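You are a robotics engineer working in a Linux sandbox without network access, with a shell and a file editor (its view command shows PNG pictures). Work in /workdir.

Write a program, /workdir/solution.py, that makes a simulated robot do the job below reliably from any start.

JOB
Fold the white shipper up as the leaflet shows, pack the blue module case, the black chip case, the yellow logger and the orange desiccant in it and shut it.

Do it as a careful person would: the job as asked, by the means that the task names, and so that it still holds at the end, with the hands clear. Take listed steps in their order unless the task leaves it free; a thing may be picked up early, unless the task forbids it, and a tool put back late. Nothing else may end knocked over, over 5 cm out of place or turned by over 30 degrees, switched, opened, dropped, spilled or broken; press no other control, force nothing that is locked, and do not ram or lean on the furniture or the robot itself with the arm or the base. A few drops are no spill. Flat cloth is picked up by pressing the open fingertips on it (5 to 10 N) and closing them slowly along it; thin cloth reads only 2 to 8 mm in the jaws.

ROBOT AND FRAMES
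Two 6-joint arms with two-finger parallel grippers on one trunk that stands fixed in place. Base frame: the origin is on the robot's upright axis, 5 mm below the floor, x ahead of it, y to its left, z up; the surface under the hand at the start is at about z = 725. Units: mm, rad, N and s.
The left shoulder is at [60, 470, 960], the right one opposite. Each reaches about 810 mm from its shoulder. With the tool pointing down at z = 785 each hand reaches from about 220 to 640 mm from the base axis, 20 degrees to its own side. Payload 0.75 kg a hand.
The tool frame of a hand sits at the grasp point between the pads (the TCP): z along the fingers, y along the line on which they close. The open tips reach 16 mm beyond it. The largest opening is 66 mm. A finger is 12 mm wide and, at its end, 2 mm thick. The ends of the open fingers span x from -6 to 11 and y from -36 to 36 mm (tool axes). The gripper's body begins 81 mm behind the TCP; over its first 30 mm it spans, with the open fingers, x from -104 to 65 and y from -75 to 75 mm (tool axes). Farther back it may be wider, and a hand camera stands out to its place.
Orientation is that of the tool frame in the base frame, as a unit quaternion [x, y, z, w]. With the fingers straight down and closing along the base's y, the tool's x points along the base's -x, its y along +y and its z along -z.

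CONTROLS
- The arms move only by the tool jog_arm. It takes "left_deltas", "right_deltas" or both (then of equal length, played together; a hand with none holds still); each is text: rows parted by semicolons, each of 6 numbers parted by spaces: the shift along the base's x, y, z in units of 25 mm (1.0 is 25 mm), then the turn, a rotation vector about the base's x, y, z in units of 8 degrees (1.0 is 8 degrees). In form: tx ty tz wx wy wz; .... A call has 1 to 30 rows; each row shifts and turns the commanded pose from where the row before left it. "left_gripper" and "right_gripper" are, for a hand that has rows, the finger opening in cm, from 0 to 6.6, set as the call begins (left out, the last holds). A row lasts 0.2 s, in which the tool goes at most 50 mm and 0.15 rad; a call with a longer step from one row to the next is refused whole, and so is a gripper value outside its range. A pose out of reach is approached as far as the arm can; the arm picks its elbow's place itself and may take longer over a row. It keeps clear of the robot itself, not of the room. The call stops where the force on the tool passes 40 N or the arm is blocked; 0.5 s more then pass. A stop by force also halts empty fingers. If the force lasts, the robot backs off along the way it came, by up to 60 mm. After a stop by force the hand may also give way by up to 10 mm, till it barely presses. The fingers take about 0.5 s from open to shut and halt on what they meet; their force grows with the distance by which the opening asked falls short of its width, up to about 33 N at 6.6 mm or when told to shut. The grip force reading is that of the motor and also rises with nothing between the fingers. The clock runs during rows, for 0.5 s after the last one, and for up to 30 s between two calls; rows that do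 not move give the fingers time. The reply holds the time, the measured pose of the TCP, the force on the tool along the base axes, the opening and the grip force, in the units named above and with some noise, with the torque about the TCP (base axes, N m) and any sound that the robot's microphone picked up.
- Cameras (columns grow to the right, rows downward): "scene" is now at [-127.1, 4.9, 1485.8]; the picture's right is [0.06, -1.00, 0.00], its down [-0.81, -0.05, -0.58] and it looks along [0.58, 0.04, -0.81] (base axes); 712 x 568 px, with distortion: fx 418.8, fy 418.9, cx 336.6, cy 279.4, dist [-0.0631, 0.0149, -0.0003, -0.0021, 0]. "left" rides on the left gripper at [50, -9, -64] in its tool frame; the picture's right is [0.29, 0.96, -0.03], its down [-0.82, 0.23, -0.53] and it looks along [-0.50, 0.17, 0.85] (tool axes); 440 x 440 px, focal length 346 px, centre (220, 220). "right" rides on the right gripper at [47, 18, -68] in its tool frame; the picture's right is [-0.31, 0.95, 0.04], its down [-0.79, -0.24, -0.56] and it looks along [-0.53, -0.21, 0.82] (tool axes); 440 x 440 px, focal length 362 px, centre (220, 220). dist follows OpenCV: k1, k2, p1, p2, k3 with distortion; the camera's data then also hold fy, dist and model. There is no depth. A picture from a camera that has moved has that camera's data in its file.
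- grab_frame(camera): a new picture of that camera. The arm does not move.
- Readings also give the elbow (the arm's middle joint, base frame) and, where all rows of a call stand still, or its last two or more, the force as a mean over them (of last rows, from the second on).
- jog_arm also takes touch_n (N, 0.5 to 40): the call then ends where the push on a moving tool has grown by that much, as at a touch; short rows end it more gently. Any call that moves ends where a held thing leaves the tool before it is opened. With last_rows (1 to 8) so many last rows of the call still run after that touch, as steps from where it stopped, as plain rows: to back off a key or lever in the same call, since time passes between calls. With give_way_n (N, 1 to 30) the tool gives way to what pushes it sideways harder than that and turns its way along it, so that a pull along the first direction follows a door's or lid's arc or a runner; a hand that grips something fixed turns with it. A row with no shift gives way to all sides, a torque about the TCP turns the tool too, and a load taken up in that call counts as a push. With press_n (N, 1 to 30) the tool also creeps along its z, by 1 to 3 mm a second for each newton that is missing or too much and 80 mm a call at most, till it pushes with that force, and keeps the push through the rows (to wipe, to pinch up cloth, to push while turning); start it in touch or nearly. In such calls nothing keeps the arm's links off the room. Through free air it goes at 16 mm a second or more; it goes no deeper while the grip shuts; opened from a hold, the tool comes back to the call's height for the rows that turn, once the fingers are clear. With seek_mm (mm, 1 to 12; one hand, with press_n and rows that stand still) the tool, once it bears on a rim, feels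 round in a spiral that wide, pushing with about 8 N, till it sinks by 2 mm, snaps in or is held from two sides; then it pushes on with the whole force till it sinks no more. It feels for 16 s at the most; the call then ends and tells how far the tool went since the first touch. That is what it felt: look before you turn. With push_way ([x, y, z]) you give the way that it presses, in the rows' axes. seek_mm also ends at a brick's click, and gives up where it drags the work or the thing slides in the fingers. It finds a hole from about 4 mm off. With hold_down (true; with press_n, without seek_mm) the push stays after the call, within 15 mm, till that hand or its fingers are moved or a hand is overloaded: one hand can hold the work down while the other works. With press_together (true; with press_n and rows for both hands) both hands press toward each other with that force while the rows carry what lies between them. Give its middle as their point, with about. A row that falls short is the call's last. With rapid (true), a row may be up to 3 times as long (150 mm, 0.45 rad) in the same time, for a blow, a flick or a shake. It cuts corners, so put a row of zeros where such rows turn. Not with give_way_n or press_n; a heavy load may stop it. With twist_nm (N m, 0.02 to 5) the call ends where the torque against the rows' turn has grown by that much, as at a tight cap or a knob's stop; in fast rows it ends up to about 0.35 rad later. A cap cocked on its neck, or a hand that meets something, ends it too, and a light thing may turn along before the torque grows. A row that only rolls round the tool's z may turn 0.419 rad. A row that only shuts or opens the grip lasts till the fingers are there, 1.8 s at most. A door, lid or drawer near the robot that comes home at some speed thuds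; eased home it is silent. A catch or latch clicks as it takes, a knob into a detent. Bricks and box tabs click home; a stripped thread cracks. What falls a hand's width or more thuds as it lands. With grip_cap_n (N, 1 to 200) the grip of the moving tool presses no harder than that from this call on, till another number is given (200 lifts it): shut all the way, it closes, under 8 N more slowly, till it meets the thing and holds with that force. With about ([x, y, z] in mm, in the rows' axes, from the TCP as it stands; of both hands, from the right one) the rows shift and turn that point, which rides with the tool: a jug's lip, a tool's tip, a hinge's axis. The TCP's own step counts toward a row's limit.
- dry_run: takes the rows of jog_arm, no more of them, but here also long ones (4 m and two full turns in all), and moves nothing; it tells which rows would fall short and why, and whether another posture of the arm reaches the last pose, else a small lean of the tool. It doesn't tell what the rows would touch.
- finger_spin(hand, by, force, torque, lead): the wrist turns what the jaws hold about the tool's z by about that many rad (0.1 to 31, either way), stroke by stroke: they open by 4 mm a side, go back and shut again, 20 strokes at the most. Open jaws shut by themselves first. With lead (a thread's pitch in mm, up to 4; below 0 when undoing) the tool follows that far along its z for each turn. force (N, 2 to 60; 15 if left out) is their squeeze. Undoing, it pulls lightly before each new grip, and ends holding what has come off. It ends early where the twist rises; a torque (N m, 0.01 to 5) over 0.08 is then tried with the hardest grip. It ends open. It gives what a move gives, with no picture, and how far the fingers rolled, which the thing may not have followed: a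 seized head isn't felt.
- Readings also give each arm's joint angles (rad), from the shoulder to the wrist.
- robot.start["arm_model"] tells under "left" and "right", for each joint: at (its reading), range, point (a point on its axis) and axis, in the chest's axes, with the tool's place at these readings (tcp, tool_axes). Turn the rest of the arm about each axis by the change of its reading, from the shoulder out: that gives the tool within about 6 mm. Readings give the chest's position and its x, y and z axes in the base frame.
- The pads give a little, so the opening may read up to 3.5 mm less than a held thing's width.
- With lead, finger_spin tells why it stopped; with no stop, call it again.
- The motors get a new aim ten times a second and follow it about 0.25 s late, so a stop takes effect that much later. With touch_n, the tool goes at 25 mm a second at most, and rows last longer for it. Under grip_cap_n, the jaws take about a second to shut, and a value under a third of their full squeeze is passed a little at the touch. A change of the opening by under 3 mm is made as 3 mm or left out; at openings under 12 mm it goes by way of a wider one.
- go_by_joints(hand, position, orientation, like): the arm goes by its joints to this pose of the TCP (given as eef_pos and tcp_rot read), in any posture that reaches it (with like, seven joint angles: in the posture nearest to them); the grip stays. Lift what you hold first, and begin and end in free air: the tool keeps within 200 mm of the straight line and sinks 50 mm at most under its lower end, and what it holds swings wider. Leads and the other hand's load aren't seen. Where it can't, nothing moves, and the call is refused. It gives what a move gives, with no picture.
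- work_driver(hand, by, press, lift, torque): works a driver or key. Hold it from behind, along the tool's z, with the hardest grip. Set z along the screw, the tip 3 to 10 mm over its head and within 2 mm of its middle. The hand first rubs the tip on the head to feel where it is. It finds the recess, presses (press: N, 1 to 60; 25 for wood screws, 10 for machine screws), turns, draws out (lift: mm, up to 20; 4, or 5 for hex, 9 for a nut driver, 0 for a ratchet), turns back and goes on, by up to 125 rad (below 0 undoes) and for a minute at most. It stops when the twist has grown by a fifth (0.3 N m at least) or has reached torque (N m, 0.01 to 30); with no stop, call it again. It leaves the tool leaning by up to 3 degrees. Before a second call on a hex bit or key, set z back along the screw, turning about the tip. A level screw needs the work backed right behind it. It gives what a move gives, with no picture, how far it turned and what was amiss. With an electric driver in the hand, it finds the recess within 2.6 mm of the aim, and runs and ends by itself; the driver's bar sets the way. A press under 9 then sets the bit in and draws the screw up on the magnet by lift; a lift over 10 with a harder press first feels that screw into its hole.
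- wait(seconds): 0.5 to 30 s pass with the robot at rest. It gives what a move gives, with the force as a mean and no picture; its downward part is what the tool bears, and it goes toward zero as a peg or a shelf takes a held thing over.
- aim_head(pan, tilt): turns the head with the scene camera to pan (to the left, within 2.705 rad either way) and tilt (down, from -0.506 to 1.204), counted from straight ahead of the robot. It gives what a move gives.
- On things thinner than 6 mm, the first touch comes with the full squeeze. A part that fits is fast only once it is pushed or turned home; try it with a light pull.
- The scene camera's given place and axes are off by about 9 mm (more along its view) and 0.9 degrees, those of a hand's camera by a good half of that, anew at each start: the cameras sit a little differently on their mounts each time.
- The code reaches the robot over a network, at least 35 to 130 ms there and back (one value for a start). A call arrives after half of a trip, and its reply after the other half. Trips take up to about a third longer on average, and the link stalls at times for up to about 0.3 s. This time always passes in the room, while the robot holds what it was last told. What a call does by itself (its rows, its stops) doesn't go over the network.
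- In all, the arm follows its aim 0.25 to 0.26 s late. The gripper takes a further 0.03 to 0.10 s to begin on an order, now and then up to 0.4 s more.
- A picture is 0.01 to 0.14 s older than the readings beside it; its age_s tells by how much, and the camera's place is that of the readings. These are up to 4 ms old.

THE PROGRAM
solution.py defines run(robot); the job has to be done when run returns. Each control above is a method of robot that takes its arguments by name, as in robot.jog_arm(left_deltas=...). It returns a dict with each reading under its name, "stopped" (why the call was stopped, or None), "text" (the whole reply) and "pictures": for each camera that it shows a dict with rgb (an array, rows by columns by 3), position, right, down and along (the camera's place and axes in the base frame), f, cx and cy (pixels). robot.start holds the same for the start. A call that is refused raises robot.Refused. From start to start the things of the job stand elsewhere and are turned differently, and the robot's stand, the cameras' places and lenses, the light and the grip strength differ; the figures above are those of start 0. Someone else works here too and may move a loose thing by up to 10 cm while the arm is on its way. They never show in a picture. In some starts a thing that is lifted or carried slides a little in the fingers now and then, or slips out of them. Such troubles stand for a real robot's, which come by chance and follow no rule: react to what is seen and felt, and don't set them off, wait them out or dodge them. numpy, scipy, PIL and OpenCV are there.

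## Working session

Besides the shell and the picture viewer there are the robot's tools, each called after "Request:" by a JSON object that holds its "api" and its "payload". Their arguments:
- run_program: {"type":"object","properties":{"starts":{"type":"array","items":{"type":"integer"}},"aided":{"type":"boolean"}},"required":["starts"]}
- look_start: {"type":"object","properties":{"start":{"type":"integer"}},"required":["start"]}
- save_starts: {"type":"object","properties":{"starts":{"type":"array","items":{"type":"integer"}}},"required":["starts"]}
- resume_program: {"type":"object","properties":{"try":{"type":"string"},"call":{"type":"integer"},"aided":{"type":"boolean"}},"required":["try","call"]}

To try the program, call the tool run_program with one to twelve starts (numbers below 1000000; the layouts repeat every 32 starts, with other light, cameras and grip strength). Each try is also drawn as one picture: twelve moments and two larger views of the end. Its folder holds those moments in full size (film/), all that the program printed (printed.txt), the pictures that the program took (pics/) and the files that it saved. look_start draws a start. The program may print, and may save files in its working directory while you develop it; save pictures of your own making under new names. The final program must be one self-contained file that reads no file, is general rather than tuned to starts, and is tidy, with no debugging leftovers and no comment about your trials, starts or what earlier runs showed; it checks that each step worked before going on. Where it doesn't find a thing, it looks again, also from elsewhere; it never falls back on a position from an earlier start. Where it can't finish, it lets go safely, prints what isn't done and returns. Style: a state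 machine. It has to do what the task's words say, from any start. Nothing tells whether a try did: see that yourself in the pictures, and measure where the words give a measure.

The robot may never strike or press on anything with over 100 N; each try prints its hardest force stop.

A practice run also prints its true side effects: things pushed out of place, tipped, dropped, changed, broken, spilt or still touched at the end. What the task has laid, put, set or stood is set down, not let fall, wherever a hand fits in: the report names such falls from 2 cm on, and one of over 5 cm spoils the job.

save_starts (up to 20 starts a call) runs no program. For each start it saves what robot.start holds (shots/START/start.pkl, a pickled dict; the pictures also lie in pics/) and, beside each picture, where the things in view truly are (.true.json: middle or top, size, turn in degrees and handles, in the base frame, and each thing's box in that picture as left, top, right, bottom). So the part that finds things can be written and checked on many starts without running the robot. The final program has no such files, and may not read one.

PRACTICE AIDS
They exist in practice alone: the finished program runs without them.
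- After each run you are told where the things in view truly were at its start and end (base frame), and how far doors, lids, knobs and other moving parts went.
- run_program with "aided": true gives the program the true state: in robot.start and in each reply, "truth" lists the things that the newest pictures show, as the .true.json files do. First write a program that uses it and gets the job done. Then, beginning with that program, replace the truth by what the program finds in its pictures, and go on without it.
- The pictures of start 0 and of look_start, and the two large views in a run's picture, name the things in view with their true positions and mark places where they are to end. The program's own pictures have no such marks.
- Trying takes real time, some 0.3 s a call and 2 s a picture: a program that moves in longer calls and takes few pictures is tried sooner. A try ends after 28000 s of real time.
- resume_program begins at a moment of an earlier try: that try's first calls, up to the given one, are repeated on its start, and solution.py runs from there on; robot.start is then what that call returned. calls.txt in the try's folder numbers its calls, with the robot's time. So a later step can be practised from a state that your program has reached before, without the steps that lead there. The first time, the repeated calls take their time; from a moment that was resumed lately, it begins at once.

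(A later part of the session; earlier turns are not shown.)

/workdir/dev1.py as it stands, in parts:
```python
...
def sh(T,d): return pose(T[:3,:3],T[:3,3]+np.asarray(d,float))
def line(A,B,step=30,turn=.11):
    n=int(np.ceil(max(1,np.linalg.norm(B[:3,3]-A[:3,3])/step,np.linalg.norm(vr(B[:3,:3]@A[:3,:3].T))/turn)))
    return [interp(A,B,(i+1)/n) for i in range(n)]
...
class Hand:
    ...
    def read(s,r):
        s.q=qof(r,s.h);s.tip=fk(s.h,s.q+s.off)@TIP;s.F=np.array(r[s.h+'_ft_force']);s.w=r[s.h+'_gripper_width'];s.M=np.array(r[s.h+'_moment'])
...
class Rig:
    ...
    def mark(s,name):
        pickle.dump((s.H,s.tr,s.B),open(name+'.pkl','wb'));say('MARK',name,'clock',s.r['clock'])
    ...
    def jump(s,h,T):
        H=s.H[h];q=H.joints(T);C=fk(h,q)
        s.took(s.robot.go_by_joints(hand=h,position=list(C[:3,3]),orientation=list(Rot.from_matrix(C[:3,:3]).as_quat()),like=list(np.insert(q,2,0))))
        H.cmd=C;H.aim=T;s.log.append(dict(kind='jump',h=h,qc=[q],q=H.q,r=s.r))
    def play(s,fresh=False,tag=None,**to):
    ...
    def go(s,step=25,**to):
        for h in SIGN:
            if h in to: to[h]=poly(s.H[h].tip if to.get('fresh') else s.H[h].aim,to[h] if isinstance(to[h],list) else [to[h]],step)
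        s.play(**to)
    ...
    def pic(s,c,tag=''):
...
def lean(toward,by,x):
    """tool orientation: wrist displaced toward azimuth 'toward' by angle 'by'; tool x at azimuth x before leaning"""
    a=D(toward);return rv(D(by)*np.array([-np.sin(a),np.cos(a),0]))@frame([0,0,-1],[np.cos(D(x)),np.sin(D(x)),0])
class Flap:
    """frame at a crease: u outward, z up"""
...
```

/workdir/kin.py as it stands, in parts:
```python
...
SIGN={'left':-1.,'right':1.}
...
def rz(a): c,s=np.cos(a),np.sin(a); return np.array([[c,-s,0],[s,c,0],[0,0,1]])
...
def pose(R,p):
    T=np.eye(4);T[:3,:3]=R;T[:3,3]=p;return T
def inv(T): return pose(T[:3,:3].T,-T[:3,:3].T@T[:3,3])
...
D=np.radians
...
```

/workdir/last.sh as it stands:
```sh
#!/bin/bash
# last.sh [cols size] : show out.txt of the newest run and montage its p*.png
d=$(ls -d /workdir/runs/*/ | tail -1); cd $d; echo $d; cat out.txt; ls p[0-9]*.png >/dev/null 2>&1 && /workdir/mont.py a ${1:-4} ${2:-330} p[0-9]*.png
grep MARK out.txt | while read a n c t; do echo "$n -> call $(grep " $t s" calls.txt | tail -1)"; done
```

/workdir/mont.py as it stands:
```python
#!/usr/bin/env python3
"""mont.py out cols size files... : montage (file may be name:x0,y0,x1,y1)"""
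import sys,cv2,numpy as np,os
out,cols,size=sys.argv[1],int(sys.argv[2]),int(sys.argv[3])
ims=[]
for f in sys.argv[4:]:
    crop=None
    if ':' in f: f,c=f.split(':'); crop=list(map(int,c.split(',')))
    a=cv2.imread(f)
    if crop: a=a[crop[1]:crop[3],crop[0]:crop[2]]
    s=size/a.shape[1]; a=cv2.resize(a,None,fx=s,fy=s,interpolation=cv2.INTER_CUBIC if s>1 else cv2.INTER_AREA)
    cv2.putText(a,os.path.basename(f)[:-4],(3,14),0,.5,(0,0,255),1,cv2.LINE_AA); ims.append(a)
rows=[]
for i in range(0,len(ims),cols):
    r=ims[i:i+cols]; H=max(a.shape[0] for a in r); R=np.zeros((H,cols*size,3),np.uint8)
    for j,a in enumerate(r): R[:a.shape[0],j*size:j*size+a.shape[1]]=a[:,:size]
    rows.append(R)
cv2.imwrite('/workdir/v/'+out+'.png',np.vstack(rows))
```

```bash
cd /workdir && cat > dev2.py <<'E'
from dev1 import *
AZ={'left':90,'right':-90}
def locate(g):
    g.pic('scene');t=g.tr[''];c=np.array(t['centre']);yaw=D(t['yaw'])
    g.B=pose(rz(yaw),[c[0],c[1],g.B[2,3]])
def ang(g,n): return g.tr[n]['now']
def at(g,h,p,by=40,az=None,x=None):
    az=AZ[h] if az is None else az
    return g.B@pose(lean(az,by,az if x is None else x),p)
def hold(g,h,x,y,by=40,P=22):
    z=3+5*np.sin(D(by))
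    g.go(**{h:[at(g,h,[x,y,80],by),at(g,h,[x,y,z+9],by)],h+'_gripper':0})
    g.go(**{h:at(g,h,[x,y,z+1],by)},step=3)
    g.play(**{h:[g.H[h].aim]*4,h+'_push':[0,0,-P]},tag='hold')
def free(g,h,z=80):
    g.play(**{h:[g.H[h].aim]*2,h+'_push':[0,0,0]});g.go(**{h:sh(g.H[h].aim,[0,0,z])})
def away(g,h): g.go(**{h:at(g,h,[-20,-SIGN[h]*330,130],10)},step=40)
def pinch(g,h,f,L=49,roll=35,cap=12,P=20):
    a=62-L;w=lambda p:a*np.cos(D(p))+np.sqrt(L**2-(a*np.sin(D(p)))**2)
    g.go(**{h:[f.at(-a,80,-2,33),f.at(-a,12,-2,33)],h+'_gripper':6.6},step=35)
    g.go(**{h:f.at(-a,3.5,-2,33)},step=3)
    g.play(**{h:[f.at(-a,3.5,-2,33)]*4,h+'_push':[0,0,-P]},tag='press')
    g.play(**{h:[f.at(-a,3.5,-2,31.5)]*3+[f.at(-a,3.5,p,w(p)/2) for p in np.arange(0,roll+.1,2.5)],h+'_gripper':0},grip_cap_n=cap,tag='roll');g.pic(h)
    g.play(**{h:[g.H[h].aim]*2,h+'_push':[0,0,0],h+'_gripper':min(6.6,g.H[h].w/10+.5)})
    g.go(**{h:f.at(-a,30,roll-15,33)})
    g.go(**{h:f.at(-a,80,0,33),h+'_gripper':6.6},grip_cap_n=200);g.pic(h)
def push(g,h,f,a0,a1,r=38,lam=37,L=49):
    dz=5*np.sin(D(lam));arc=lambda a:f.at(r*np.cos(D(a))+1.5*np.sin(D(a)),1.5+r*np.sin(D(a))-1.5*np.cos(D(a))+dz,0,-20)
    g.go(**{h:[f.at(L+8,80,0,-20),f.at(L+8,8+dz,0,-20)],h+'_gripper':4},step=35)
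    g.play(**{h:line(g.H[h].aim,f.at(L*np.cos(D(a0))-3,8+dz,0,-20),4)+[arc(a) for a in np.arange(a0,a1+.1,5)]},tag='fold');g.pic(h)
    g.play(**{h:[arc(a) for a in np.arange(a1,a1-65,-10)]});g.pic(h)
    g.go(**{h:sh(g.H[h].aim,[0,0,45])})
def ear(g,h,sx,sy,a1,r=38,z=28,by=30):
    def arc(a,gap=4):
        c,s=np.cos(D(a)),np.sin(D(a));return at(g,h,[sx*(101.5-r*s+gap*c),sy*(83.2+r*c+gap*s),z],by)
    g.go(**{h:[sh(arc(0,28),[0,0,55]),arc(0,28)],h+'_gripper':0},step=35)
    g.play(**{h:line(arc(0,28),arc(0),6)+[arc(a) for a in np.arange(0,a1+.1,7.5)]},tag='ear');g.pic('scene')
    g.play(**{h:[arc(a) for a in np.arange(a1,a1-75,-12)]})
    g.go(**{h:sh(g.H[h].aim,[0,0,55])})
E
cat > solution.py <<'E'
import sys; sys.path.insert(0,'/workdir')
from dev2 import *
def run(robot):
    g=Rig(robot);g.B=B=pose(rz(D(10.7)),[443,-56,715.5])
    g.jump('left',at(g,'left',[0,215,100],10));g.jump('right',at(g,'right',[0,-110,100],10))
    hold(g,'left',0,215,10,9);hold(g,'right',0,-110,10,9)
    C=pose(np.eye(3),[415,-50,715.5]);M=[b@inv(B) for b in line(B,C,5,.02)]
    g.play(left=[m@g.L.aim for m in M],right=[m@g.R.aim for m in M],tag='drag')
    free(g,'left');free(g,'right');away(g,'left');locate(g);g.mark('drag')
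    for sx in (-1,1): pinch(g,'right',Flap(g.B,[sx*101.5,-55],90-90*sx,10,-90));locate(g)
    g.mark('pinch')
    away(g,'right');hold(g,'left',0,20)
    for sx,n in ((1,'right side'),(-1,'left side')): push(g,'right',Flap(g.B,[sx*101.5,-20],90-90*sx,37,-90),ang(g,n),135);locate(g)
    g.mark('sides')
    for sx in (-1,1): ear(g,'right',sx,-1,135)
    away(g,'right');locate(g);g.mark('ears')
E
```

```text
(no output)
```

Request:
{"api": "run_program", "payload": {"starts": [7], "aided": true}}

```text
start 7: the program crashed; ended at 39 s after 25 calls; force stops 0; side effects: none; picture: runs/019_start7/film.png
truly, at the start (base frame, mm): white shipper middle [443.0, -56.0, 717.0], turned 11.0 degrees; blue module case middle [545.0, -388.0, 723.0], turned -109.0 degrees; white shipper inside top [443.0, -55.0, 718.0], turned 11.0 degrees; black chip case middle [335.0, 446.0, 724.0], turned 71.0 degrees; yellow logger middle [459.0, -474.0, 724.0], turned 98.0 degrees; orange desiccant middle [458.0, 402.0, 724.0], turned -28.0 degrees; white shipper left front ear middle [340.0, -190.0, 717.0], turned to -0.0 degrees (shut 90.0, open 0.0); white shipper front wall middle [463.0, -166.0, 717.0], turned to -0.0 degrees (shut 90.0, open 0.0); white shipper wall top middle [469.0, -193.0, 717.0], turned to -0.0 degrees (shut 90.0, open 0.0); white shipper inner wall middle [474.0, -220.0, 717.0], turned to -0.0 degrees (shut 90.0, open 0.0); white shipper left side middle [319.0, -80.0, 717.0], turned to 0.0 degrees (shut 90.0, open 0.0); white shipper lid middle [403.0, 157.0, 717.0], turned to 0.0 degrees (shut 90.0, open 0.0); white shipper lid flap middle [384.0, 257.0, 717.0], turned to 0.0 degrees (shut 90.0, open 0.0); white shipper left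 lid wing middle [288.0, 139.0, 717.0], turned to 0.0 degrees (shut 90.0, open 0.0); white shipper back wall middle [422.0, 53.0, 717.0], turned to -0.0 degrees (shut 90.0, open 0.0); white shipper right lid wing middle [516.0, 182.0, 717.0], turned to 0.0 degrees (shut 90.0, open 0.0)
truly, at the end (base frame, mm): white shipper middle [436.0, -53.0, 717.0], turned 8.0 degrees; blue module case middle [545.0, -388.0, 723.0], turned -109.0 degrees; white shipper inside top [436.0, -52.0, 718.0], turned 8.0 degrees; black chip case middle [335.0, 446.0, 724.0], turned 71.0 degrees; yellow logger middle [459.0, -474.0, 724.0], turned 98.0 degrees; orange desiccant middle [458.0, 402.0, 724.0], turned -28.0 degrees; white shipper left front ear middle [328.0, -182.0, 724.0], turned to 0.0 degrees (shut 90.0, open 0.0); white shipper left side middle [312.0, -71.0, 724.0], turned to 16.8 degrees (shut 90.0, open 0.0); white shipper lid flap middle [392.0, 262.0, 717.0], turned to 0.0 degrees (shut 90.0, open 0.0); white shipper front wall middle [451.0, -164.0, 717.0], turned to 0.0 degrees (shut 90.0, open 0.0); white shipper lid middle [406.0, 162.0, 717.0], turned to 0.0 degrees (shut 90.0, open 0.0); white shipper left back ear middle [297.0, 39.0, 724.0], turned to 0.0 degrees (shut 90.0, open 0.0); white shipper inner wall middle [459.0, -218.0, 717.0], turned to -0.0 degrees (shut 90.0, open 0.0); white shipper left lid wing middle [290.0, 149.0, 717.0], turned to 0.0 degrees (shut 90.0, open 0.0); white shipper back wall middle [420.0, 57.0, 717.0], turned to -0.0 degrees (shut 90.0, open 0.0); white shipper right lid wing middle [520.0, 181.0, 717.0], turned to 0.0 degrees (shut 90.0, open 0.0)
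truly, parts that move: white shipper left front ear turns from 90 (shut) to 0 (open) degrees: -0 at the start, -0 to -0 on the way, 0 at the end; white shipper front wall turns from 90 (shut) to 0 (open) degrees: -0 at the start, -0 to -0 on the way, 0 at the end; white shipper wall top turns from 90 (shut) to 0 (open) degrees: -0 at the start, -0 to 0.1 on the way, 0.1 at the end; white shipper inner wall turns from 90 (shut) to 0 (open) degrees: -0 at the start, -0 to -0 on the way, -0 at the end; white shipper left side turns from 90 (shut) to 0 (open) degrees: 0 at the start, 0 to 42.8 on the way, 16.8 at the end; white shipper lid turns from 90 (shut) to 0 (open) degrees: 0 at the start, 0 to 0 on the way, 0 at the end; white shipper lid flap turns from 90 (shut) to 0 (open) degrees: 0 at the start, 0 to 0 on the way, 0 at the end; white shipper left lid wing turns from 90 (shut) to 0 (open) degrees: 0 at the start, 0 to 0 on the way, 0 at the end
Traceback (most recent call last):
  File "solution.py", line 10, in run
    for sx in (-1,1): pinch(g,'right',Flap(g.B,[sx*101.5,-55],90-90*sx,10,-90));locate(g)
                      ~~~~~^^^^^^^^^^^^^^^^^^^^^^^^^^^^^^^^^^^^^^^^^^^^^^^^^^^^
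  File "/workdir/dev2.py", line 20, in pinch
    g.go(**{h:[f.at(-a,80,-2,33),f.at(-a,12,-2,33)],h+'_gripper':6.6},step=35)
    ~~~~^^^^^^^^^^^^^^^^^^^^^^^^^^^^^^^^^^^^^^^^^^^^^^^^^^^^^^^^^^^^^^^^^^^^^^
  File "/workdir/dev1.py", line 75, in go
    s.play(**to)
    ~~~~~~^^^^^^
  File "/workdir/dev1.py", line 66, in play
    R={h:s.H[h].rows(P+[P[-1]]*(n-len(P)),fresh) for h,P in to.items()}
         ~~~~~~~~~~~^^^^^^^^^^^^^^^^^^^^^^^^^^^^
  File "/workdir/dev1.py", line 30, in rows
    for T in path: Q.append(s.joints(T,Q[-1]))
                            ~~~~~~~~^^^^^^^^^
  File "/workdir/dev1.py", line 26, in joints
    if q is None or (q-s.off<LO).any() or (q-s.off>HI).any(): raise ValueError(f'unreachable {s.h} {T[:3,3]} {q}')
                                                              ^^^^^^^^^^^^^^^^^^^^^^^^^^^^^^^^^^^^^^^^^^^^^^^^^^^^
ValueError: unreachable right [564.  -90.6 794.3] None
```

```bash
cd /workdir && ./last.sh 7 200
```

```text
/workdir/runs/019_start7/
hold l aim [  0.  215.    4.9] err [ 1.4 -3.1  1.4] F [-0.  1. 13.] w 0.0
hold r aim [  -0.  -110.     4.9] err [ 3.6  0.5 -0.7] F [-2. -2. 12.] w 0.0
drag l aim [ 13.5 222.4   4.9] err [-13.2  -8.2   0.7] F [-9.  2. 19.] w 0.0
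drag r aim [-46.8 -97.    4.9] err [ 6.1 -7.9 -0.5] F [ 9.  0. -0.] w 0.0
   pic 1 s  [435.0, -55.0, 717.0] 8.0 0 
MARK drag clock 23.6
press r aim [-121.5  -55.     2.3] err [1.4 2.3 0.7] F [-4. -3. 25.] w 65.5
roll r aim [-112.7  -55.    20.4] err [ 1.2  1.3 -1.1] F [-7. -0. 25.] w 53.8
   pic 2 r  [435.0, -54.0, 717.0] 8.0 0 ls=42.7
   pic 3 r  [436.0, -53.0, 717.0] 8.0 0 ls=16.8
   pic 4 s  [436.0, -53.0, 717.0] 8.0 0 ls=16.8
drag -> call 14 23.6 s jog_arm
```

View /workdir/v/a.png

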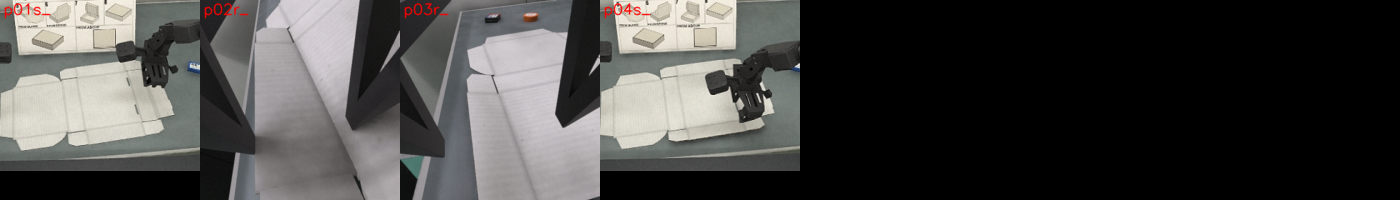

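```bash
cd /workdir && python3 - <<'E'
s=open('dev2.py').read()
s=s.replace("def pinch(g,h,f,L=49,roll=35,cap=12,P=20):","def pinch(g,h,f,L=49,roll=35,cap=12,P=20,to=None):")
s=s.replace("""tag='roll');g.pic(h)
""","""tag='roll');g.pic(h)
    if to is not None:
        g.play(**{h:line(g.H[h].aim,f.at(-1,7,roll,24),2.5),h+'_push':[0,0,0]},tag='lift');g.pic(h)
        g.play(**{h:[b@inv(f.B)@g.H[h].aim for b in line(f.B,to,8,.03)]},tag='carry');g.pic(h);f.B=to;a=1
""")
open('dev2.py','w').write(s)
E
cat > solution.py <<'E'
import sys; sys.path.insert(0,'/workdir')
from dev2 import *
def main(g):
    g.B=B=pose(rz(D(10.7)),[443,-56,715.5])
    g.jump('left',at(g,'left',[0,330,130],10));g.jump('right',at(g,'right',[-50,-110,100],10))
    C=pose(np.eye(3),[410,-55,715.5])
    for sx in (-1,1): pinch(g,'right',Flap(g.B,[sx*101.5,-55],90-90*sx,10,-90),to=C if sx<0 else None);locate(g)
    g.mark('pinch')
    away(g,'right');hold(g,'left',0,20)
    for sx,n in ((1,'right side'),(-1,'left side')): push(g,'right',Flap(g.B,[sx*101.5,-20],90-90*sx,37,-90),ang(g,n),135);locate(g)
    g.mark('sides')
    for sx in (-1,1): ear(g,'right',sx,-1,135)
    away(g,'right');locate(g);g.mark('ears')
def run(robot):
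    try: main(Rig(robot))
    except Exception: import traceback;say(traceback.format_exc()[-600:])
E
```

```text
(no output)
```

Request:
{"api": "run_program", "payload": {"starts": [7], "aided": true}}

```text
start 7: the program ran to its end; ended at 24 s after 16 calls; force stops 0; side effects: none; picture: runs/020_start7/film.png
truly, at the start (base frame, mm): white shipper middle [443.0, -56.0, 717.0], turned 11.0 degrees; blue module case middle [545.0, -388.0, 723.0], turned -109.0 degrees; white shipper inside top [443.0, -55.0, 718.0], turned 11.0 degrees; black chip case middle [335.0, 446.0, 724.0], turned 71.0 degrees; yellow logger middle [459.0, -474.0, 724.0], turned 98.0 degrees; orange desiccant middle [458.0, 402.0, 724.0], turned -28.0 degrees; white shipper left front ear middle [340.0, -190.0, 717.0], turned to -0.0 degrees (shut 90.0, open 0.0); white shipper front wall middle [463.0, -166.0, 717.0], turned to -0.0 degrees (shut 90.0, open 0.0); white shipper wall top middle [469.0, -193.0, 717.0], turned to -0.0 degrees (shut 90.0, open 0.0); white shipper inner wall middle [474.0, -220.0, 717.0], turned to -0.0 degrees (shut 90.0, open 0.0); white shipper left side middle [319.0, -80.0, 717.0], turned to 0.0 degrees (shut 90.0, open 0.0); white shipper lid middle [403.0, 157.0, 717.0], turned to 0.0 degrees (shut 90.0, open 0.0); white shipper lid flap middle [384.0, 257.0, 717.0], turned to 0.0 degrees (shut 90.0, open 0.0); white shipper left lid wing middle [288.0, 139.0, 717.0], turned to 0.0 degrees (shut 90.0, open 0.0); white shipper back wall middle [422.0, 53.0, 717.0], turned to -0.0 degrees (shut 90.0, open 0.0); white shipper right lid wing middle [516.0, 182.0, 717.0], turned to 0.0 degrees (shut 90.0, open 0.0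)
truly, at the end (base frame, mm): white shipper middle [441.0, -57.0, 717.0], turned 10.0 degrees; white shipper inside top [441.0, -55.0, 718.0], turned 10.0 degrees; black chip case middle [335.0, 446.0, 724.0], turned 71.0 degrees; yellow logger middle [459.0, -474.0, 724.0], turned 98.0 degrees; orange desiccant middle [458.0, 402.0, 724.0], turned -28.0 degrees; white shipper left side middle [318.0, -79.0, 724.0], turned to 17.0 degrees (shut 90.0, open 0.0); white shipper lid flap middle [385.0, 257.0, 717.0], turned to -0.0 degrees (shut 90.0, open 0.0); white shipper left front ear middle [338.0, -190.0, 724.0], turned to 0.0 degrees (shut 90.0, open 0.0); white shipper left back ear middle [298.0, 30.0, 724.0], turned to 0.0 degrees (shut 90.0, open 0.0); white shipper lid middle [402.0, 157.0, 717.0], turned to 0.0 degrees (shut 90.0, open 0.0); white shipper left lid wing middle [288.0, 139.0, 717.0], turned to 0.0 degrees (shut 90.0, open 0.0); white shipper right lid wing middle [516.0, 180.0, 717.0], turned to 0.0 degrees (shut 90.0, open 0.0); white shipper front wall middle [460.0, -167.0, 717.0], turned to 0.0 degrees (shut 90.0, open 0.0); white shipper wall top middle [465.0, -194.0, 717.0], turned to -0.0 degrees (shut 90.0, open 0.0); white shipper back wall middle [421.0, 52.0, 717.0], turned to -0.0 degrees (shut 90.0, open 0.0); white shipper inner wall middle [470.0, -221.0, 717.0], turned to -0.0 degrees (shut 90.0, open 0.0)
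truly, parts that move: white shipper left front ear turns from 90 (shut) to 0 (open) degrees: -0 at the start, -0 to -0 on the way, 0 at the end; white shipper front wall turns from 90 (shut) to 0 (open) degrees: -0 at the start, -0 to -0 on the way, 0 at the end; white shipper wall top turns from 90 (shut) to 0 (open) degrees: -0 at the start, -0 to -0 on the way, -0 at the end; white shipper inner wall turns from 90 (shut) to 0 (open) degrees: -0 at the start, -0 to -0 on the way, -0 at the end; white shipper left side turns from 90 (shut) to 0 (open) degrees: 0 at the start, 0 to 43 on the way, 17 at the end; white shipper lid turns from 90 (shut) to 0 (open) degrees: 0 at the start, 0 to 0 on the way, 0 at the end; white shipper lid flap turns from 90 (shut) to 0 (open) degrees: 0 at the start, 0 to 0 on the way, -0 at the end; white shipper left lid wing turns from 90 (shut) to 0 (open) degrees: 0 at the start, 0 to 0 on the way, 0 at the end
```

```bash
cd /workdir && ./last.sh 7 200
```

```text
/workdir/runs/020_start7/
press r aim [-121.5  -55.     2.3] err [1.6 1.7 0.7] F [-3. -2. 25.] w 65.7
roll r aim [-112.7  -55.    20.4] err [ 1.8  1.2 -0.7] F [-7. -1. 27.] w 54.0
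   pic 1 r  [443.0, -56.0, 717.0] 11.0 0 ls=42.9
lift r aim [-120.2  -55.    20.8] err [ 1.4 -0.   0.6] F [ 6.  3. -5.] w 36.8
   pic 2 r  [442.0, -57.0, 717.0] 10.0 0 ls=17.5
carry r aim [-160.5  -24.6   20.8] err [0.6 0.6 1. ] F [ 7.  4. -5.] w 0.0
   pic 3 r  [441.0, -57.0, 717.0] 10.0 0 ls=17.0
   pic 4 r  [441.0, -57.0, 717.0] 10.0 0 ls=17.0
   pic 5 s  [441.0, -57.0, 717.0] 10.0 0 ls=17.0
6, in play
    R={h:s.H[h].rows(P+[P[-1]]*(n-len(P)),fresh) for h,P in to.items()}
         ~~~~~~~~~~~^^^^^^^^^^^^^^^^^^^^^^^^^^^^
  File "/workdir/dev1.py", line 30, in rows
    for T in path: Q.append(s.joints(T,Q[-1]))
                            ~~~~~~~~^^^^^^^^^
  File "/workdir/dev1.py", line 26, in joints
    if q is None or (q-s.off<LO).any() or (q-s.off>HI).any(): raise ValueError(f'unreachable {s.h} {T[:3,3]} {q}')
                                                              ^^^^^^^^^^^^^^^^^^^^^^^^^^^^^^^^^^^^^^^^^^^^^^^^^^^^
ValueError: unreachable right [570.2 -90.1 794.3] None
```

View /workdir/v/a.png

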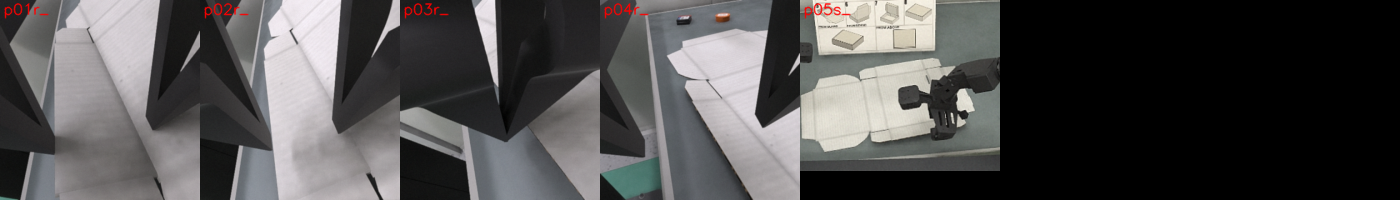

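```bash
cd /workdir && cat >> dev2.py <<'E'
def grab(g,h,f,a0,to,L=49,cap=25):
    ue=L*np.cos(D(a0));s=L*np.sin(D(a0))-3
    g.go(**{h:[f.at(ue/2,70,0),f.at(ue/2,12,0)],h+'_gripper':min(6.6,ue/10+1.2)},step=35)
    g.go(**{h:f.at(ue/2,4,0)},step=3,tag='down')
    P=[f.at(ue/2,4,0)]*2+[f.at(L*np.cos(D(a))-s/np.tan(D(a))/2,1+L*np.sin(D(a))-s,0) for a in np.arange(a0,80,6)]
    g.play(**{h:P,h+'_gripper':0},grip_cap_n=cap,tag='grab');g.pic('scene')
    g.play(**{h:[b@inv(f.B)@g.H[h].aim for b in line(f.B,to,8,.03)]},tag='carry');g.pic('scene');f.B=to
    g.play(**{h:[g.H[h].aim]*2,h+'_gripper':6.6})
    g.go(**{h:sh(g.H[h].aim,[0,0,50])},grip_cap_n=200);g.pic(h)
def guard(main,robot,state=None):
    try: main(Rig(robot,state))
    except Exception: import traceback;say(traceback.format_exc()[-300:])
E
cat > solution.py <<'E'
import sys; sys.path.insert(0,'/workdir')
from dev2 import *
def main(g):
    g.B=B=pose(rz(D(10.7)),[443,-56,715.5])
    g.jump('left',at(g,'left',[0,330,130],10));g.jump('right',at(g,'right',[-50,-110,100],10))
    C=pose(np.eye(3),[405,-60,715.5])
    side=lambda sx:Flap(g.B,[sx*101.5,-55],90-90*sx,10,-90)
    pinch(g,'right',side(-1));locate(g);grab(g,'right',side(-1),ang(g,'left side'),C);locate(g)
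    pinch(g,'right',side(1));locate(g)
    g.mark('pinch')
    away(g,'right');hold(g,'left',0,20)
    for sx,n in ((1,'right side'),(-1,'left side')): push(g,'right',Flap(g.B,[sx*101.5,-20],90-90*sx,37,-90),ang(g,n),135);locate(g)
    g.mark('sides')
    for sx in (-1,1): ear(g,'right',sx,-1,135)
    away(g,'right');locate(g);g.mark('ears')
def run(robot): guard(main,robot)
E
```

```text
(no output)
```

Request:
{"api": "run_program", "payload": {"starts": [7], "aided": true}}

```text
start 7: the program ran to its end; ended at 88 s after 54 calls; force stops 1, the hardest at 40 N; side effects: none; picture: runs/021_start7/film.png
truly, at the start (base frame, mm): white shipper middle [443.0, -56.0, 717.0], turned 11.0 degrees; blue module case middle [545.0, -388.0, 723.0], turned -109.0 degrees; white shipper inside top [443.0, -55.0, 718.0], turned 11.0 degrees; black chip case middle [335.0, 446.0, 724.0], turned 71.0 degrees; yellow logger middle [459.0, -474.0, 724.0], turned 98.0 degrees; orange desiccant middle [458.0, 402.0, 724.0], turned -28.0 degrees; white shipper left front ear middle [340.0, -190.0, 717.0], turned to -0.0 degrees (shut 90.0, open 0.0); white shipper front wall middle [463.0, -166.0, 717.0], turned to -0.0 degrees (shut 90.0, open 0.0); white shipper wall top middle [469.0, -193.0, 717.0], turned to -0.0 degrees (shut 90.0, open 0.0); white shipper inner wall middle [474.0, -220.0, 717.0], turned to -0.0 degrees (shut 90.0, open 0.0); white shipper left side middle [319.0, -80.0, 717.0], turned to 0.0 degrees (shut 90.0, open 0.0); white shipper lid middle [403.0, 157.0, 717.0], turned to 0.0 degrees (shut 90.0, open 0.0); white shipper lid flap middle [384.0, 257.0, 717.0], turned to 0.0 degrees (shut 90.0, open 0.0); white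 shipper left lid wing middle [288.0, 139.0, 717.0], turned to 0.0 degrees (shut 90.0, open 0.0); white shipper back wall middle [422.0, 53.0, 717.0], turned to -0.0 degrees (shut 90.0, open 0.0); white shipper right lid wing middle [516.0, 182.0, 717.0], turned to 0.0 degrees (shut 90.0, open 0.0)
truly, at the end (base frame, mm): white shipper middle [430.0, -55.0, 717.0], turned 4.0 degrees; blue module case middle [545.0, -388.0, 723.0], turned -109.0 degrees; white shipper inside top [430.0, -53.0, 718.0], turned 4.0 degrees; black chip case middle [335.0, 446.0, 724.0], turned 71.0 degrees; yellow logger middle [459.0, -474.0, 724.0], turned 98.0 degrees; orange desiccant middle [458.0, 402.0, 724.0], turned -28.0 degrees; white shipper left front ear middle [320.0, -176.0, 735.0], turned to 1.0 degrees (shut 90.0, open 0.0); white shipper back wall middle [422.0, 56.0, 717.0], turned to -0.0 degrees (shut 90.0, open 0.0); white shipper left side middle [311.0, -63.0, 734.0], turned to 45.4 degrees (shut 90.0, open 0.0); white shipper right side middle [544.0, -47.0, 738.0], turned to 57.6 degrees (shut 90.0, open 0.0); white shipper left back ear middle [304.0, 47.0, 734.0], turned to 0.0 degrees (shut 90.0, open 0.0); white shipper front wall middle [438.0, -166.0, 717.0], turned to 0.0 degrees (shut 90.0, open 0.0); white shipper right back ear middle [536.0, 63.0, 737.0], turned to 0.0 degrees (shut 90.0, open 0.0); white shipper wall top middle [439.0, -194.0, 717.0], turned to -0.0 degrees (shut 90.0, open 0.0); white shipper inner wall middle [441.0, -221.0, 717.0], turned to -0.0 degrees (shut 90.0, open 0.0); white shipper lid middle [414.0, 162.0, 717.0], turned to 0.0 degrees (shut 90.0, open 0.0)
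truly, parts that move: white shipper left front ear turns from 90 (shut) to 0 (open) degrees: -0 at the start, -0.2 to 1 on the way, 1 at the end; white shipper front wall turns from 90 (shut) to 0 (open) degrees: -0 at the start, -0 to 0.3 on the way, 0 at the end; white shipper wall top turns from 90 (shut) to 0 (open) degrees: -0 at the start, -0 to -0 on the way, -0 at the end; white shipper inner wall turns from 90 (shut) to 0 (open) degrees: -0 at the start, -0 to -0 on the way, -0 at the end; white shipper left side turns from 90 (shut) to 0 (open) degrees: 0 at the start, 0 to 113.8 on the way, 45.4 at the end; white shipper lid turns from 90 (shut) to 0 (open) degrees: 0 at the start, 0 to 0.2 on the way, 0 at the end; white shipper lid flap turns from 90 (shut) to 0 (open) degrees: 0 at the start, 0 to 0 on the way, 0 at the end; white shipper left lid wing turns from 90 (shut) to 0 (open) degrees: 0 at the start, 0 to 0.1 on the way, 0.1 at the end
```

```bash
cd /workdir && ./last.sh 8 180
```

```text
/workdir/runs/021_start7/
press r aim [-121.5  -55.     2.3] err [ 1.3  1.3 -0. ] F [-4. -2. 24.] w 65.7
roll r aim [-112.7  -55.    20.4] err [ 1.5  0.9 -0.5] F [-7. -1. 26.] w 54.3
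   pic 1 r  [443.0, -55.0, 717.0] 11.0 0 ls=43.1
   pic 2 r  [444.0, -55.0, 717.0] 11.0 0 ls=16.7
   pic 3 s  [444.0, -55.0, 717.0] 11.0 0 ls=16.7
down r aim [-125.  -55.    4.] err [2.  2.6 0. ] F [-1. -0.  6.] w 58.7
grab r aim [-111.5  -55.    37.6] err [2.5 1.3 0.7] F [-2. -1. 10.] w 5.2
   pic 4 s  [451.0, -56.0, 717.0] 10.0 0 ls=68.5 rs=1.0
carry r aim [-159.1  -30.2   37.6] err [4.5 2.3 3.6] F [ 5.  4. -4.] w 4.1
   pic 5 s  [407.0, -59.0, 717.0] 0.0 0 ls=74.4 rs=1.0
   pic 6 r  [415.0, -58.0, 717.0] 1.0 0 ls=37.5
   pic 7 s  [415.0, -58.0, 717.0] 1.0 0 ls=37.5
press r aim [121.5 -55.    2.3] err [ 3.8 -1.5  0.5] F [ 1.  0. 22.] w 65.7
roll r aim [112.7 -55.   20.4] err [ -9.7  -4.  -11.1] F [1. 0. 7.] w 17.4
   pic 8 r  [416.0, -60.0, 717.0] 1.0 0 rs=10.6
   pic 9 r  [416.0, -60.0, 717.0] 1.0 0 rs=10.6
   pic 10 s  [416.0, -60.0, 717.0] 1.0 0 rs=10.6
MARK pinch clock 47.5
hold l aim [ 0.  20.   7.2] err [-0.2 -2.3  3.7] F [-1.  0. 28.] w 0.0
fold r aim [ 57.9 -20.   34.3] err [12.8 -1.4 12.4] F [9. 4. 0.] w 40.5
   pic 11 r  [416.0, -62.0, 717.0] 1.0 0 ls=37.3 rs=110.6
   pic 12 r  [416.0, -62.0, 717.0] 1.0 0 ls=37.3 rs=78.2
   pic 13 s  [416.0, -62.0, 717.0] 1.0 0 ls=37.3 rs=57.9
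fold r aim [-57.  -20.   33.6] err [-10.6   7.2  -0.1] F [-8. -4.  7.] w 40.6
   pic 14 r  [416.0, -62.0, 717.0] 1.0 0 ls=113.8 rs=57.9
   pic 15 r  [416.0, -62.0, 717.0] 1.0 0 ls=73.7 rs=57.9
   pic 16 s  [416.0, -62.0, 717.0] 1.0 0 ls=58.1 rs=57.9
MARK sides clock 83.4
  !! stopped in row 8 (left hand): the force on the tool passed its limit at 40 N (the readings are from after the stop); the commanded pose is now the measured one []
ear r aim [-71.8 -59.2  28. ] err [-53.3 -59.2  -4.1] F [ 3.  1. -1.] w 0.0
   pic 17 s  [430.0, -55.0, 717.0] 4.0 0 lfe=1.0 ls=45.4 rs=57.6
^^^^^^^^^^^^^^^^^^^^^^^^^^^^^^^^^^^^^^^^^^^^^^^
           ~~~~~~~~~~~~^^
Refused: row 1 steps farther than a row can; nothing moved

pinch -> call 30 47.5 s jog_arm
sides -> call 49 83.4 s jog_arm
```

View /workdir/v/a.png

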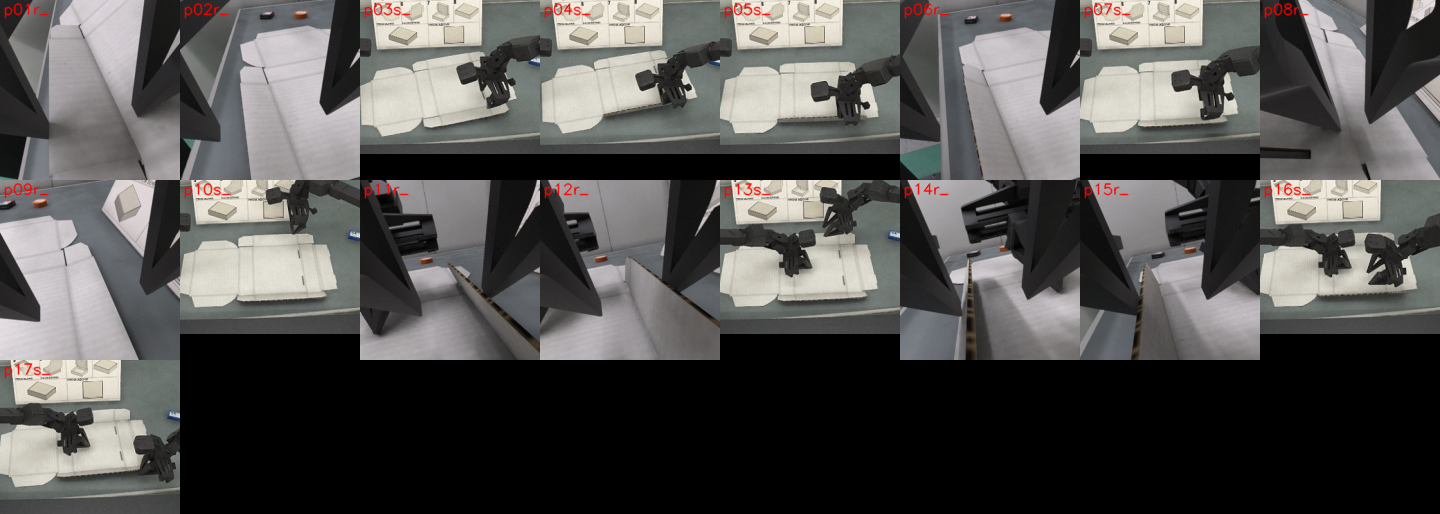

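```bash
cd /workdir
cat > solution.py <<'E'
import sys; sys.path.insert(0,'/workdir')
from dev2 import *
def main(g):
    h='right';f=Flap(g.B,[101.5,-20],0,37,-90);r=34;dz=3
    arc=lambda a:f.at(r*np.cos(D(a))+1.5*np.sin(D(a)),1.5+r*np.sin(D(a))-1.5*np.cos(D(a))+dz,0,-20)
    away(g,'right');hold(g,'left',-10,25,P=18)
    g.go(right=[f.at(57,80,0,-20),f.at(57,8,0,-20)],right_gripper=4,step=35)
    a0=10
    for a1,dw in ((135,0),(135,0),(135,10),(150,0),(165,0),(165,5),(180,0)):
        g.play(right=line(g.R.aim,arc(a0),5)+[arc(a) for a in np.arange(a0,a1+.1,5)],tag='fold');g.pic(h)
        if dw: g.robot.wait(seconds=dw);g.pic(h)
        g.play(right=[arc(a) for a in np.arange(a1,50,-10)]+line(arc(55),f.at(50,25,0,-20),8));g.pic(h);a0=45
    g.robot.wait(seconds=20);g.pic(h)
def run(robot): guard(main,robot,'021_start7/pinch')
E
```

```text
(no output)
```

Request:
{"api": "resume_program", "payload": {"try": "021_start7", "call": 30, "aided": true}}

```text
start 7: the program ran to its end; ended at 176 s after 43 calls; force stops 0; side effects: shipper is still touched; shipper right side is still touched; picture: runs/022_start7/film.png
truly, at the start (base frame, mm): white shipper middle [443.0, -56.0, 717.0], turned 11.0 degrees; blue module case middle [545.0, -388.0, 723.0], turned -109.0 degrees; white shipper inside top [443.0, -55.0, 718.0], turned 11.0 degrees; black chip case middle [335.0, 446.0, 724.0], turned 71.0 degrees; yellow logger middle [459.0, -474.0, 724.0], turned 98.0 degrees; orange desiccant middle [458.0, 402.0, 724.0], turned -28.0 degrees; white shipper left front ear middle [340.0, -190.0, 717.0], turned to -0.0 degrees (shut 90.0, open 0.0); white shipper front wall middle [463.0, -166.0, 717.0], turned to -0.0 degrees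 (shut 90.0, open 0.0); white shipper wall top middle [469.0, -193.0, 717.0], turned to -0.0 degrees (shut 90.0, open 0.0); white shipper inner wall middle [474.0, -220.0, 717.0], turned to -0.0 degrees (shut 90.0, open 0.0); white shipper left side middle [319.0, -80.0, 717.0], turned to 0.0 degrees (shut 90.0, open 0.0); white shipper lid middle [403.0, 157.0, 717.0], turned to 0.0 degrees (shut 90.0, open 0.0); white shipper lid flap middle [384.0, 257.0, 717.0], turned to 0.0 degrees (shut 90.0, open 0.0); white shipper left lid wing middle [288.0, 139.0, 717.0], turned to 0.0 degrees (shut 90.0, open 0.0); white shipper back wall middle [422.0, 53.0, 717.0], turned to -0.0 degrees (shut 90.0, open 0.0); white shipper right lid wing middle [516.0, 182.0, 717.0], turned to 0.0 degrees (shut 90.0, open 0.0)
truly, at the end (base frame, mm): white shipper middle [414.0, -65.0, 717.0], turned -1.0 degrees; blue module case middle [545.0, -388.0, 723.0], turned -109.0 degrees; white shipper inside top [414.0, -63.0, 718.0], turned -1.0 degrees; black chip case middle [335.0, 446.0, 724.0], turned 71.0 degrees; yellow logger middle [459.0, -474.0, 724.0], turned 98.0 degrees; orange desiccant middle [458.0, 402.0, 724.0], turned -28.0 degrees; white shipper right side middle [528.0, -66.0, 738.0], turned to 59.9 degrees (shut 90.0, open 0.0); white shipper back wall middle [415.0, 47.0, 717.0], turned to 0.0 degrees (shut 90.0, open 0.0); white shipper right front ear middle [527.0, -178.0, 738.0], turned to -1.3 degrees (shut 90.0, open 0.0); white shipper left side middle [293.0, -63.0, 732.0], turned to 37.3 degrees (shut 90.0, open 0.0); white shipper left back ear middle [294.0, 47.0, 732.0], turned to -0.0 degrees (shut 90.0, open 0.0); white shipper right back ear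 middle [529.0, 45.0, 738.0], turned to -1.3 degrees (shut 90.0, open 0.0); white shipper front wall middle [413.0, -176.0, 717.0], turned to 0.0 degrees (shut 90.0, open 0.0); white shipper wall top middle [412.0, -204.0, 717.0], turned to -0.0 degrees (shut 90.0, open 0.0); white shipper lid middle [416.0, 153.0, 717.0], turned to -0.0 degrees (shut 90.0, open 0.0); white shipper left front ear middle [292.0, -176.0, 732.0], turned to -0.0 degrees (shut 90.0, open 0.0)
truly, parts that move: white shipper left front ear turns from 90 (shut) to 0 (open) degrees: -0 at the start, -0 to -0 on the way, -0 at the end; white shipper front wall turns from 90 (shut) to 0 (open) degrees: -0 at the start, -0 to 0.3 on the way, 0 at the end; white shipper wall top turns from 90 (shut) to 0 (open) degrees: -0 at the start, -0 to -0 on the way, -0 at the end; white shipper inner wall turns from 90 (shut) to 0 (open) degrees: -0 at the start, -0 to -0 on the way, -0 at the end; white shipper left side turns from 90 (shut) to 0 (open) degrees: 0 at the start, 0 to 74.4 on the way, 37.3 at the end; white shipper lid turns from 90 (shut) to 0 (open) degrees: 0 at the start, 0 to 0.2 on the way, -0 at the end; white shipper lid flap turns from 90 (shut) to 0 (open) degrees: 0 at the start, 0 to 0 on the way, 0 at the end; white shipper left lid wing turns from 90 (shut) to 0 (open) degrees: 0 at the start, 0 to 0.1 on the way, 0.1 at the end
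```

```bash
cd /workdir && ./last.sh 8 180
```

```text
/workdir/runs/022_start7/
hold l aim [-10.   25.    7.2] err [ 0.  -3.   3.7] F [-1.  1. 23.] w 0.0
fold r aim [ 58.5 -20.   29.6] err [17.7 -5.7 12.2] F [10.  3.  1.] w 40.6
   pic 1 r  [414.0, -64.0, 717.0] 0.0 0 ls=37.3 rs=99.3
   pic 2 r  [414.0, -64.0, 717.0] 0.0 0 ls=37.3 rs=52.1
fold r aim [ 58.5 -20.   29.6] err [10.5 -1.   8.7] F [11.  5. -3.] w 40.7
   pic 3 r  [414.0, -65.0, 717.0] 0.0 0 ls=37.3 rs=112.0
   pic 4 r  [414.0, -65.0, 717.0] 0.0 0 ls=37.3 rs=56.3
fold r aim [ 58.5 -20.   29.6] err [ 9.7 -1.3  7.8] F [11.  6. -3.] w 40.6
   pic 5 r  [414.0, -65.0, 717.0] 0.0 0 ls=37.3 rs=112.4
   pic 6 r  [414.0, -65.0, 717.0] -1.0 0 ls=37.3 rs=113.4
   pic 7 r  [414.0, -65.0, 717.0] -1.0 0 ls=37.3 rs=59.6
fold r aim [ 52.8 -20.   22.8] err [10.2 -2.   8.2] F [ 4. -0.  7.] w 40.3
   pic 8 r  [414.0, -65.0, 717.0] -1.0 0 ls=37.3 rs=129.1
   pic 9 r  [414.0, -65.0, 717.0] -1.0 0 ls=37.3 rs=59.3
fold r aim [ 49.  -20.   14.7] err [12.5 -1.9 12.6] F [ 1. -2. 11.] w 40.3
   pic 10 r  [414.0, -65.0, 717.0] -1.0 0 ls=37.3 rbe=-1.4 rfe=-1.5 rs=135.3
   pic 11 r  [414.0, -65.0, 717.0] -1.0 0 ls=37.3 rbe=-1.4 rfe=-1.4 rs=61.3
fold r aim [ 49.  -20.   14.7] err [12.5 -1.9 12.6] F [ 4.  0. 10.] w 40.2
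   pic 12 r  [414.0, -65.0, 717.0] -1.0 0 ls=37.3 rbe=-2.1 rfe=-2.1 rs=135.5
   pic 13 r  [414.0, -65.0, 717.0] -1.0 0 ls=37.3 rbe=-2.8 rfe=-2.8 rs=135.8
   pic 14 r  [414.0, -65.0, 717.0] -1.0 0 ls=37.3 rbe=-1.4 rfe=-1.4 rs=60.8
fold r aim [ 47.5 -20.    6. ] err [14.4 -0.3 18.1] F [ 1. -2. 15.] w 40.3
   pic 15 r  [414.0, -65.0, 717.0] -1.0 0 ls=37.3 rbe=-6.9 rfe=-6.9 rs=138.3
   pic 16 r  [414.0, -65.0, 717.0] -1.0 0 ls=37.3 rbe=-1.3 rfe=-1.3 rs=60.0
   pic 17 r  [414.0, -65.0, 717.0] -1.0 0 ls=37.3 rbe=-1.3 rfe=-1.3 rs=59.9
```

```bash
cd /workdir && python3 - <<'E'
s=open('solution.py').read()
s=s.replace("np.arange(a1,50,-10)]+line(arc(55),f.at(50,25,0,-20),8));g.pic(h);a0=45","np.arange(a1,50,-10)]+line(arc(55),f.at(25,65,0,-20),8));g.pic(h);a0=45;g.go(right=[f.at(38,65,0,-20),f.at(36,28,0,-20)])")
s=s.replace("((135,0),(135,0),(135,10),(150,0),(165,0),(165,5),(180,0))","((135,0),(135,0),(135,10),(150,0),(165,0),(165,5))")
open('solution.py','w').write(s)
E
```

```text
(no output)
```

Request:
{"api": "resume_program", "payload": {"try": "021_start7", "call": 30, "aided": true}}

```text
start 7: the program ran to its end; ended at 168 s after 42 calls; force stops 0; side effects: shipper is still touched; picture: runs/023_start7/film.png
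truly, at the start (base frame, mm): white shipper middle [443.0, -56.0, 717.0], turned 11.0 degrees; blue module case middle [545.0, -388.0, 723.0], turned -109.0 degrees; white shipper inside top [443.0, -55.0, 718.0], turned 11.0 degrees; black chip case middle [335.0, 446.0, 724.0], turned 71.0 degrees; yellow logger middle [459.0, -474.0, 724.0], turned 98.0 degrees; orange desiccant middle [458.0, 402.0, 724.0], turned -28.0 degrees; white shipper left front ear middle [340.0, -190.0, 717.0], turned to -0.0 degrees (shut 90.0, open 0.0); white shipper front wall middle [463.0, -166.0, 717.0], turned to -0.0 degrees (shut 90.0, open 0.0); white shipper wall top middle [469.0, -193.0, 717.0], turned to -0.0 degrees (shut 90.0, open 0.0); white shipper inner wall middle [474.0, -220.0, 717.0], turned to -0.0 degrees (shut 90.0, open 0.0); white shipper left side middle [319.0, -80.0, 717.0], turned to 0.0 degrees (shut 90.0, open 0.0); white shipper lid middle [403.0, 157.0, 717.0], turned to 0.0 degrees (shut 90.0, open 0.0); white shipper lid flap middle [384.0, 257.0, 717.0], turned to 0.0 degrees (shut 90.0, open 0.0); white shipper left lid wing middle [288.0, 139.0, 717.0], turned to 0.0 degrees (shut 90.0, open 0.0); white shipper back wall middle [422.0, 53.0, 717.0], turned to -0.0 degrees (shut 90.0, open 0.0); white shipper right lid wing middle [516.0, 182.0, 717.0], turned to 0.0 degrees (shut 90.0, open 0.0)
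truly, at the end (base frame, mm): white shipper middle [413.0, -64.0, 717.0], turned -1.0 degrees; blue module case middle [545.0, -388.0, 723.0], turned -109.0 degrees; white shipper inside top [413.0, -62.0, 718.0], turned -1.0 degrees; black chip case middle [335.0, 446.0, 724.0], turned 71.0 degrees; yellow logger middle [459.0, -474.0, 724.0], turned 98.0 degrees; orange desiccant middle [458.0, 402.0, 724.0], turned -28.0 degrees; white shipper right side middle [519.0, -65.0, 741.0], turned to 80.5 degrees (shut 90.0, open 0.0); white shipper back wall middle [414.0, 47.0, 717.0], turned to 0.0 degrees (shut 90.0, open 0.0); white shipper right front ear middle [518.0, -178.0, 741.0], turned to -1.3 degrees (shut 90.0, open 0.0); white shipper left side middle [292.0, -63.0, 732.0], turned to 37.3 degrees (shut 90.0, open 0.0); white shipper left back ear middle [293.0, 48.0, 732.0], turned to 0.0 degrees (shut 90.0, open 0.0); white shipper right back ear middle [520.0, 45.0, 741.0], turned to -1.3 degrees (shut 90.0, open 0.0); white shipper front wall middle [412.0, -175.0, 717.0], turned to 0.0 degrees (shut 90.0, open 0.0); white shipper wall top middle [412.0, -203.0, 717.0], turned to -0.0 degrees (shut 90.0, open 0.0); white shipper lid middle [415.0, 153.0, 717.0], turned to -0.0 degrees (shut 90.0, open 0.0); white shipper left front ear middle [291.0, -175.0, 732.0], turned to -0.0 degrees (shut 90.0, open 0.0)
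truly, parts that move: white shipper left front ear turns from 90 (shut) to 0 (open) degrees: -0 at the start, -0 to -0 on the way, -0 at the end; white shipper front wall turns from 90 (shut) to 0 (open) degrees: -0 at the start, -0 to 0.1 on the way, 0 at the end; white shipper wall top turns from 90 (shut) to 0 (open) degrees: -0 at the start, -0 to -0 on the way, -0 at the end; white shipper inner wall turns from 90 (shut) to 0 (open) degrees: -0 at the start, -0 to -0 on the way, -0 at the end; white shipper left side turns from 90 (shut) to 0 (open) degrees: 0 at the start, 0 to 37.4 on the way, 37.3 at the end; white shipper lid turns from 90 (shut) to 0 (open) degrees: 0 at the start, 0 to 0 on the way, -0 at the end; white shipper lid flap turns from 90 (shut) to 0 (open) degrees: 0 at the start, 0 to 0 on the way, 0 at the end; white shipper left lid wing turns from 90 (shut) to 0 (open) degrees: 0 at the start, 0 to 0.1 on the way, 0.1 at the end
```

```bash
cd /workdir && ./last.sh 8 180 | grep pic | cut -c1-9,38-
```

```text
   pic 1 0 0 ls=37.3 rs=98.3
   pic 2 0 0 ls=37.3 rs=51.4
   pic 3 0 0 ls=37.3 rs=111.8
   pic 4 0 0 ls=37.3 rs=59.0
   pic 5 0 0 ls=37.3 rs=112.8
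   pic 6 0 0 ls=37.3 rs=113.2
   pic 7 0 0 ls=37.3 rs=65.9
   pic 8 0 0 ls=37.3 rs=127.3
   pic 9 0 0 ls=37.3 rs=70.3
   pic 10.0 0 ls=37.3 rbe=-1.4 rfe=-1.4 rs=135.2
   pic 11.0 0 ls=37.3 rbe=-1.4 rfe=-1.3 rs=75.6
   pic 12.0 0 ls=37.3 rbe=-2.0 rfe=-2.1 rs=135.5
   pic 13.0 0 ls=37.3 rbe=-3.2 rfe=-3.2 rs=136.1
   pic 14.0 0 ls=37.3 rbe=-1.3 rfe=-1.3 rs=80.5
   pic 15.0 0 ls=37.3 rbe=-1.3 rfe=-1.3 rs=80.5
```

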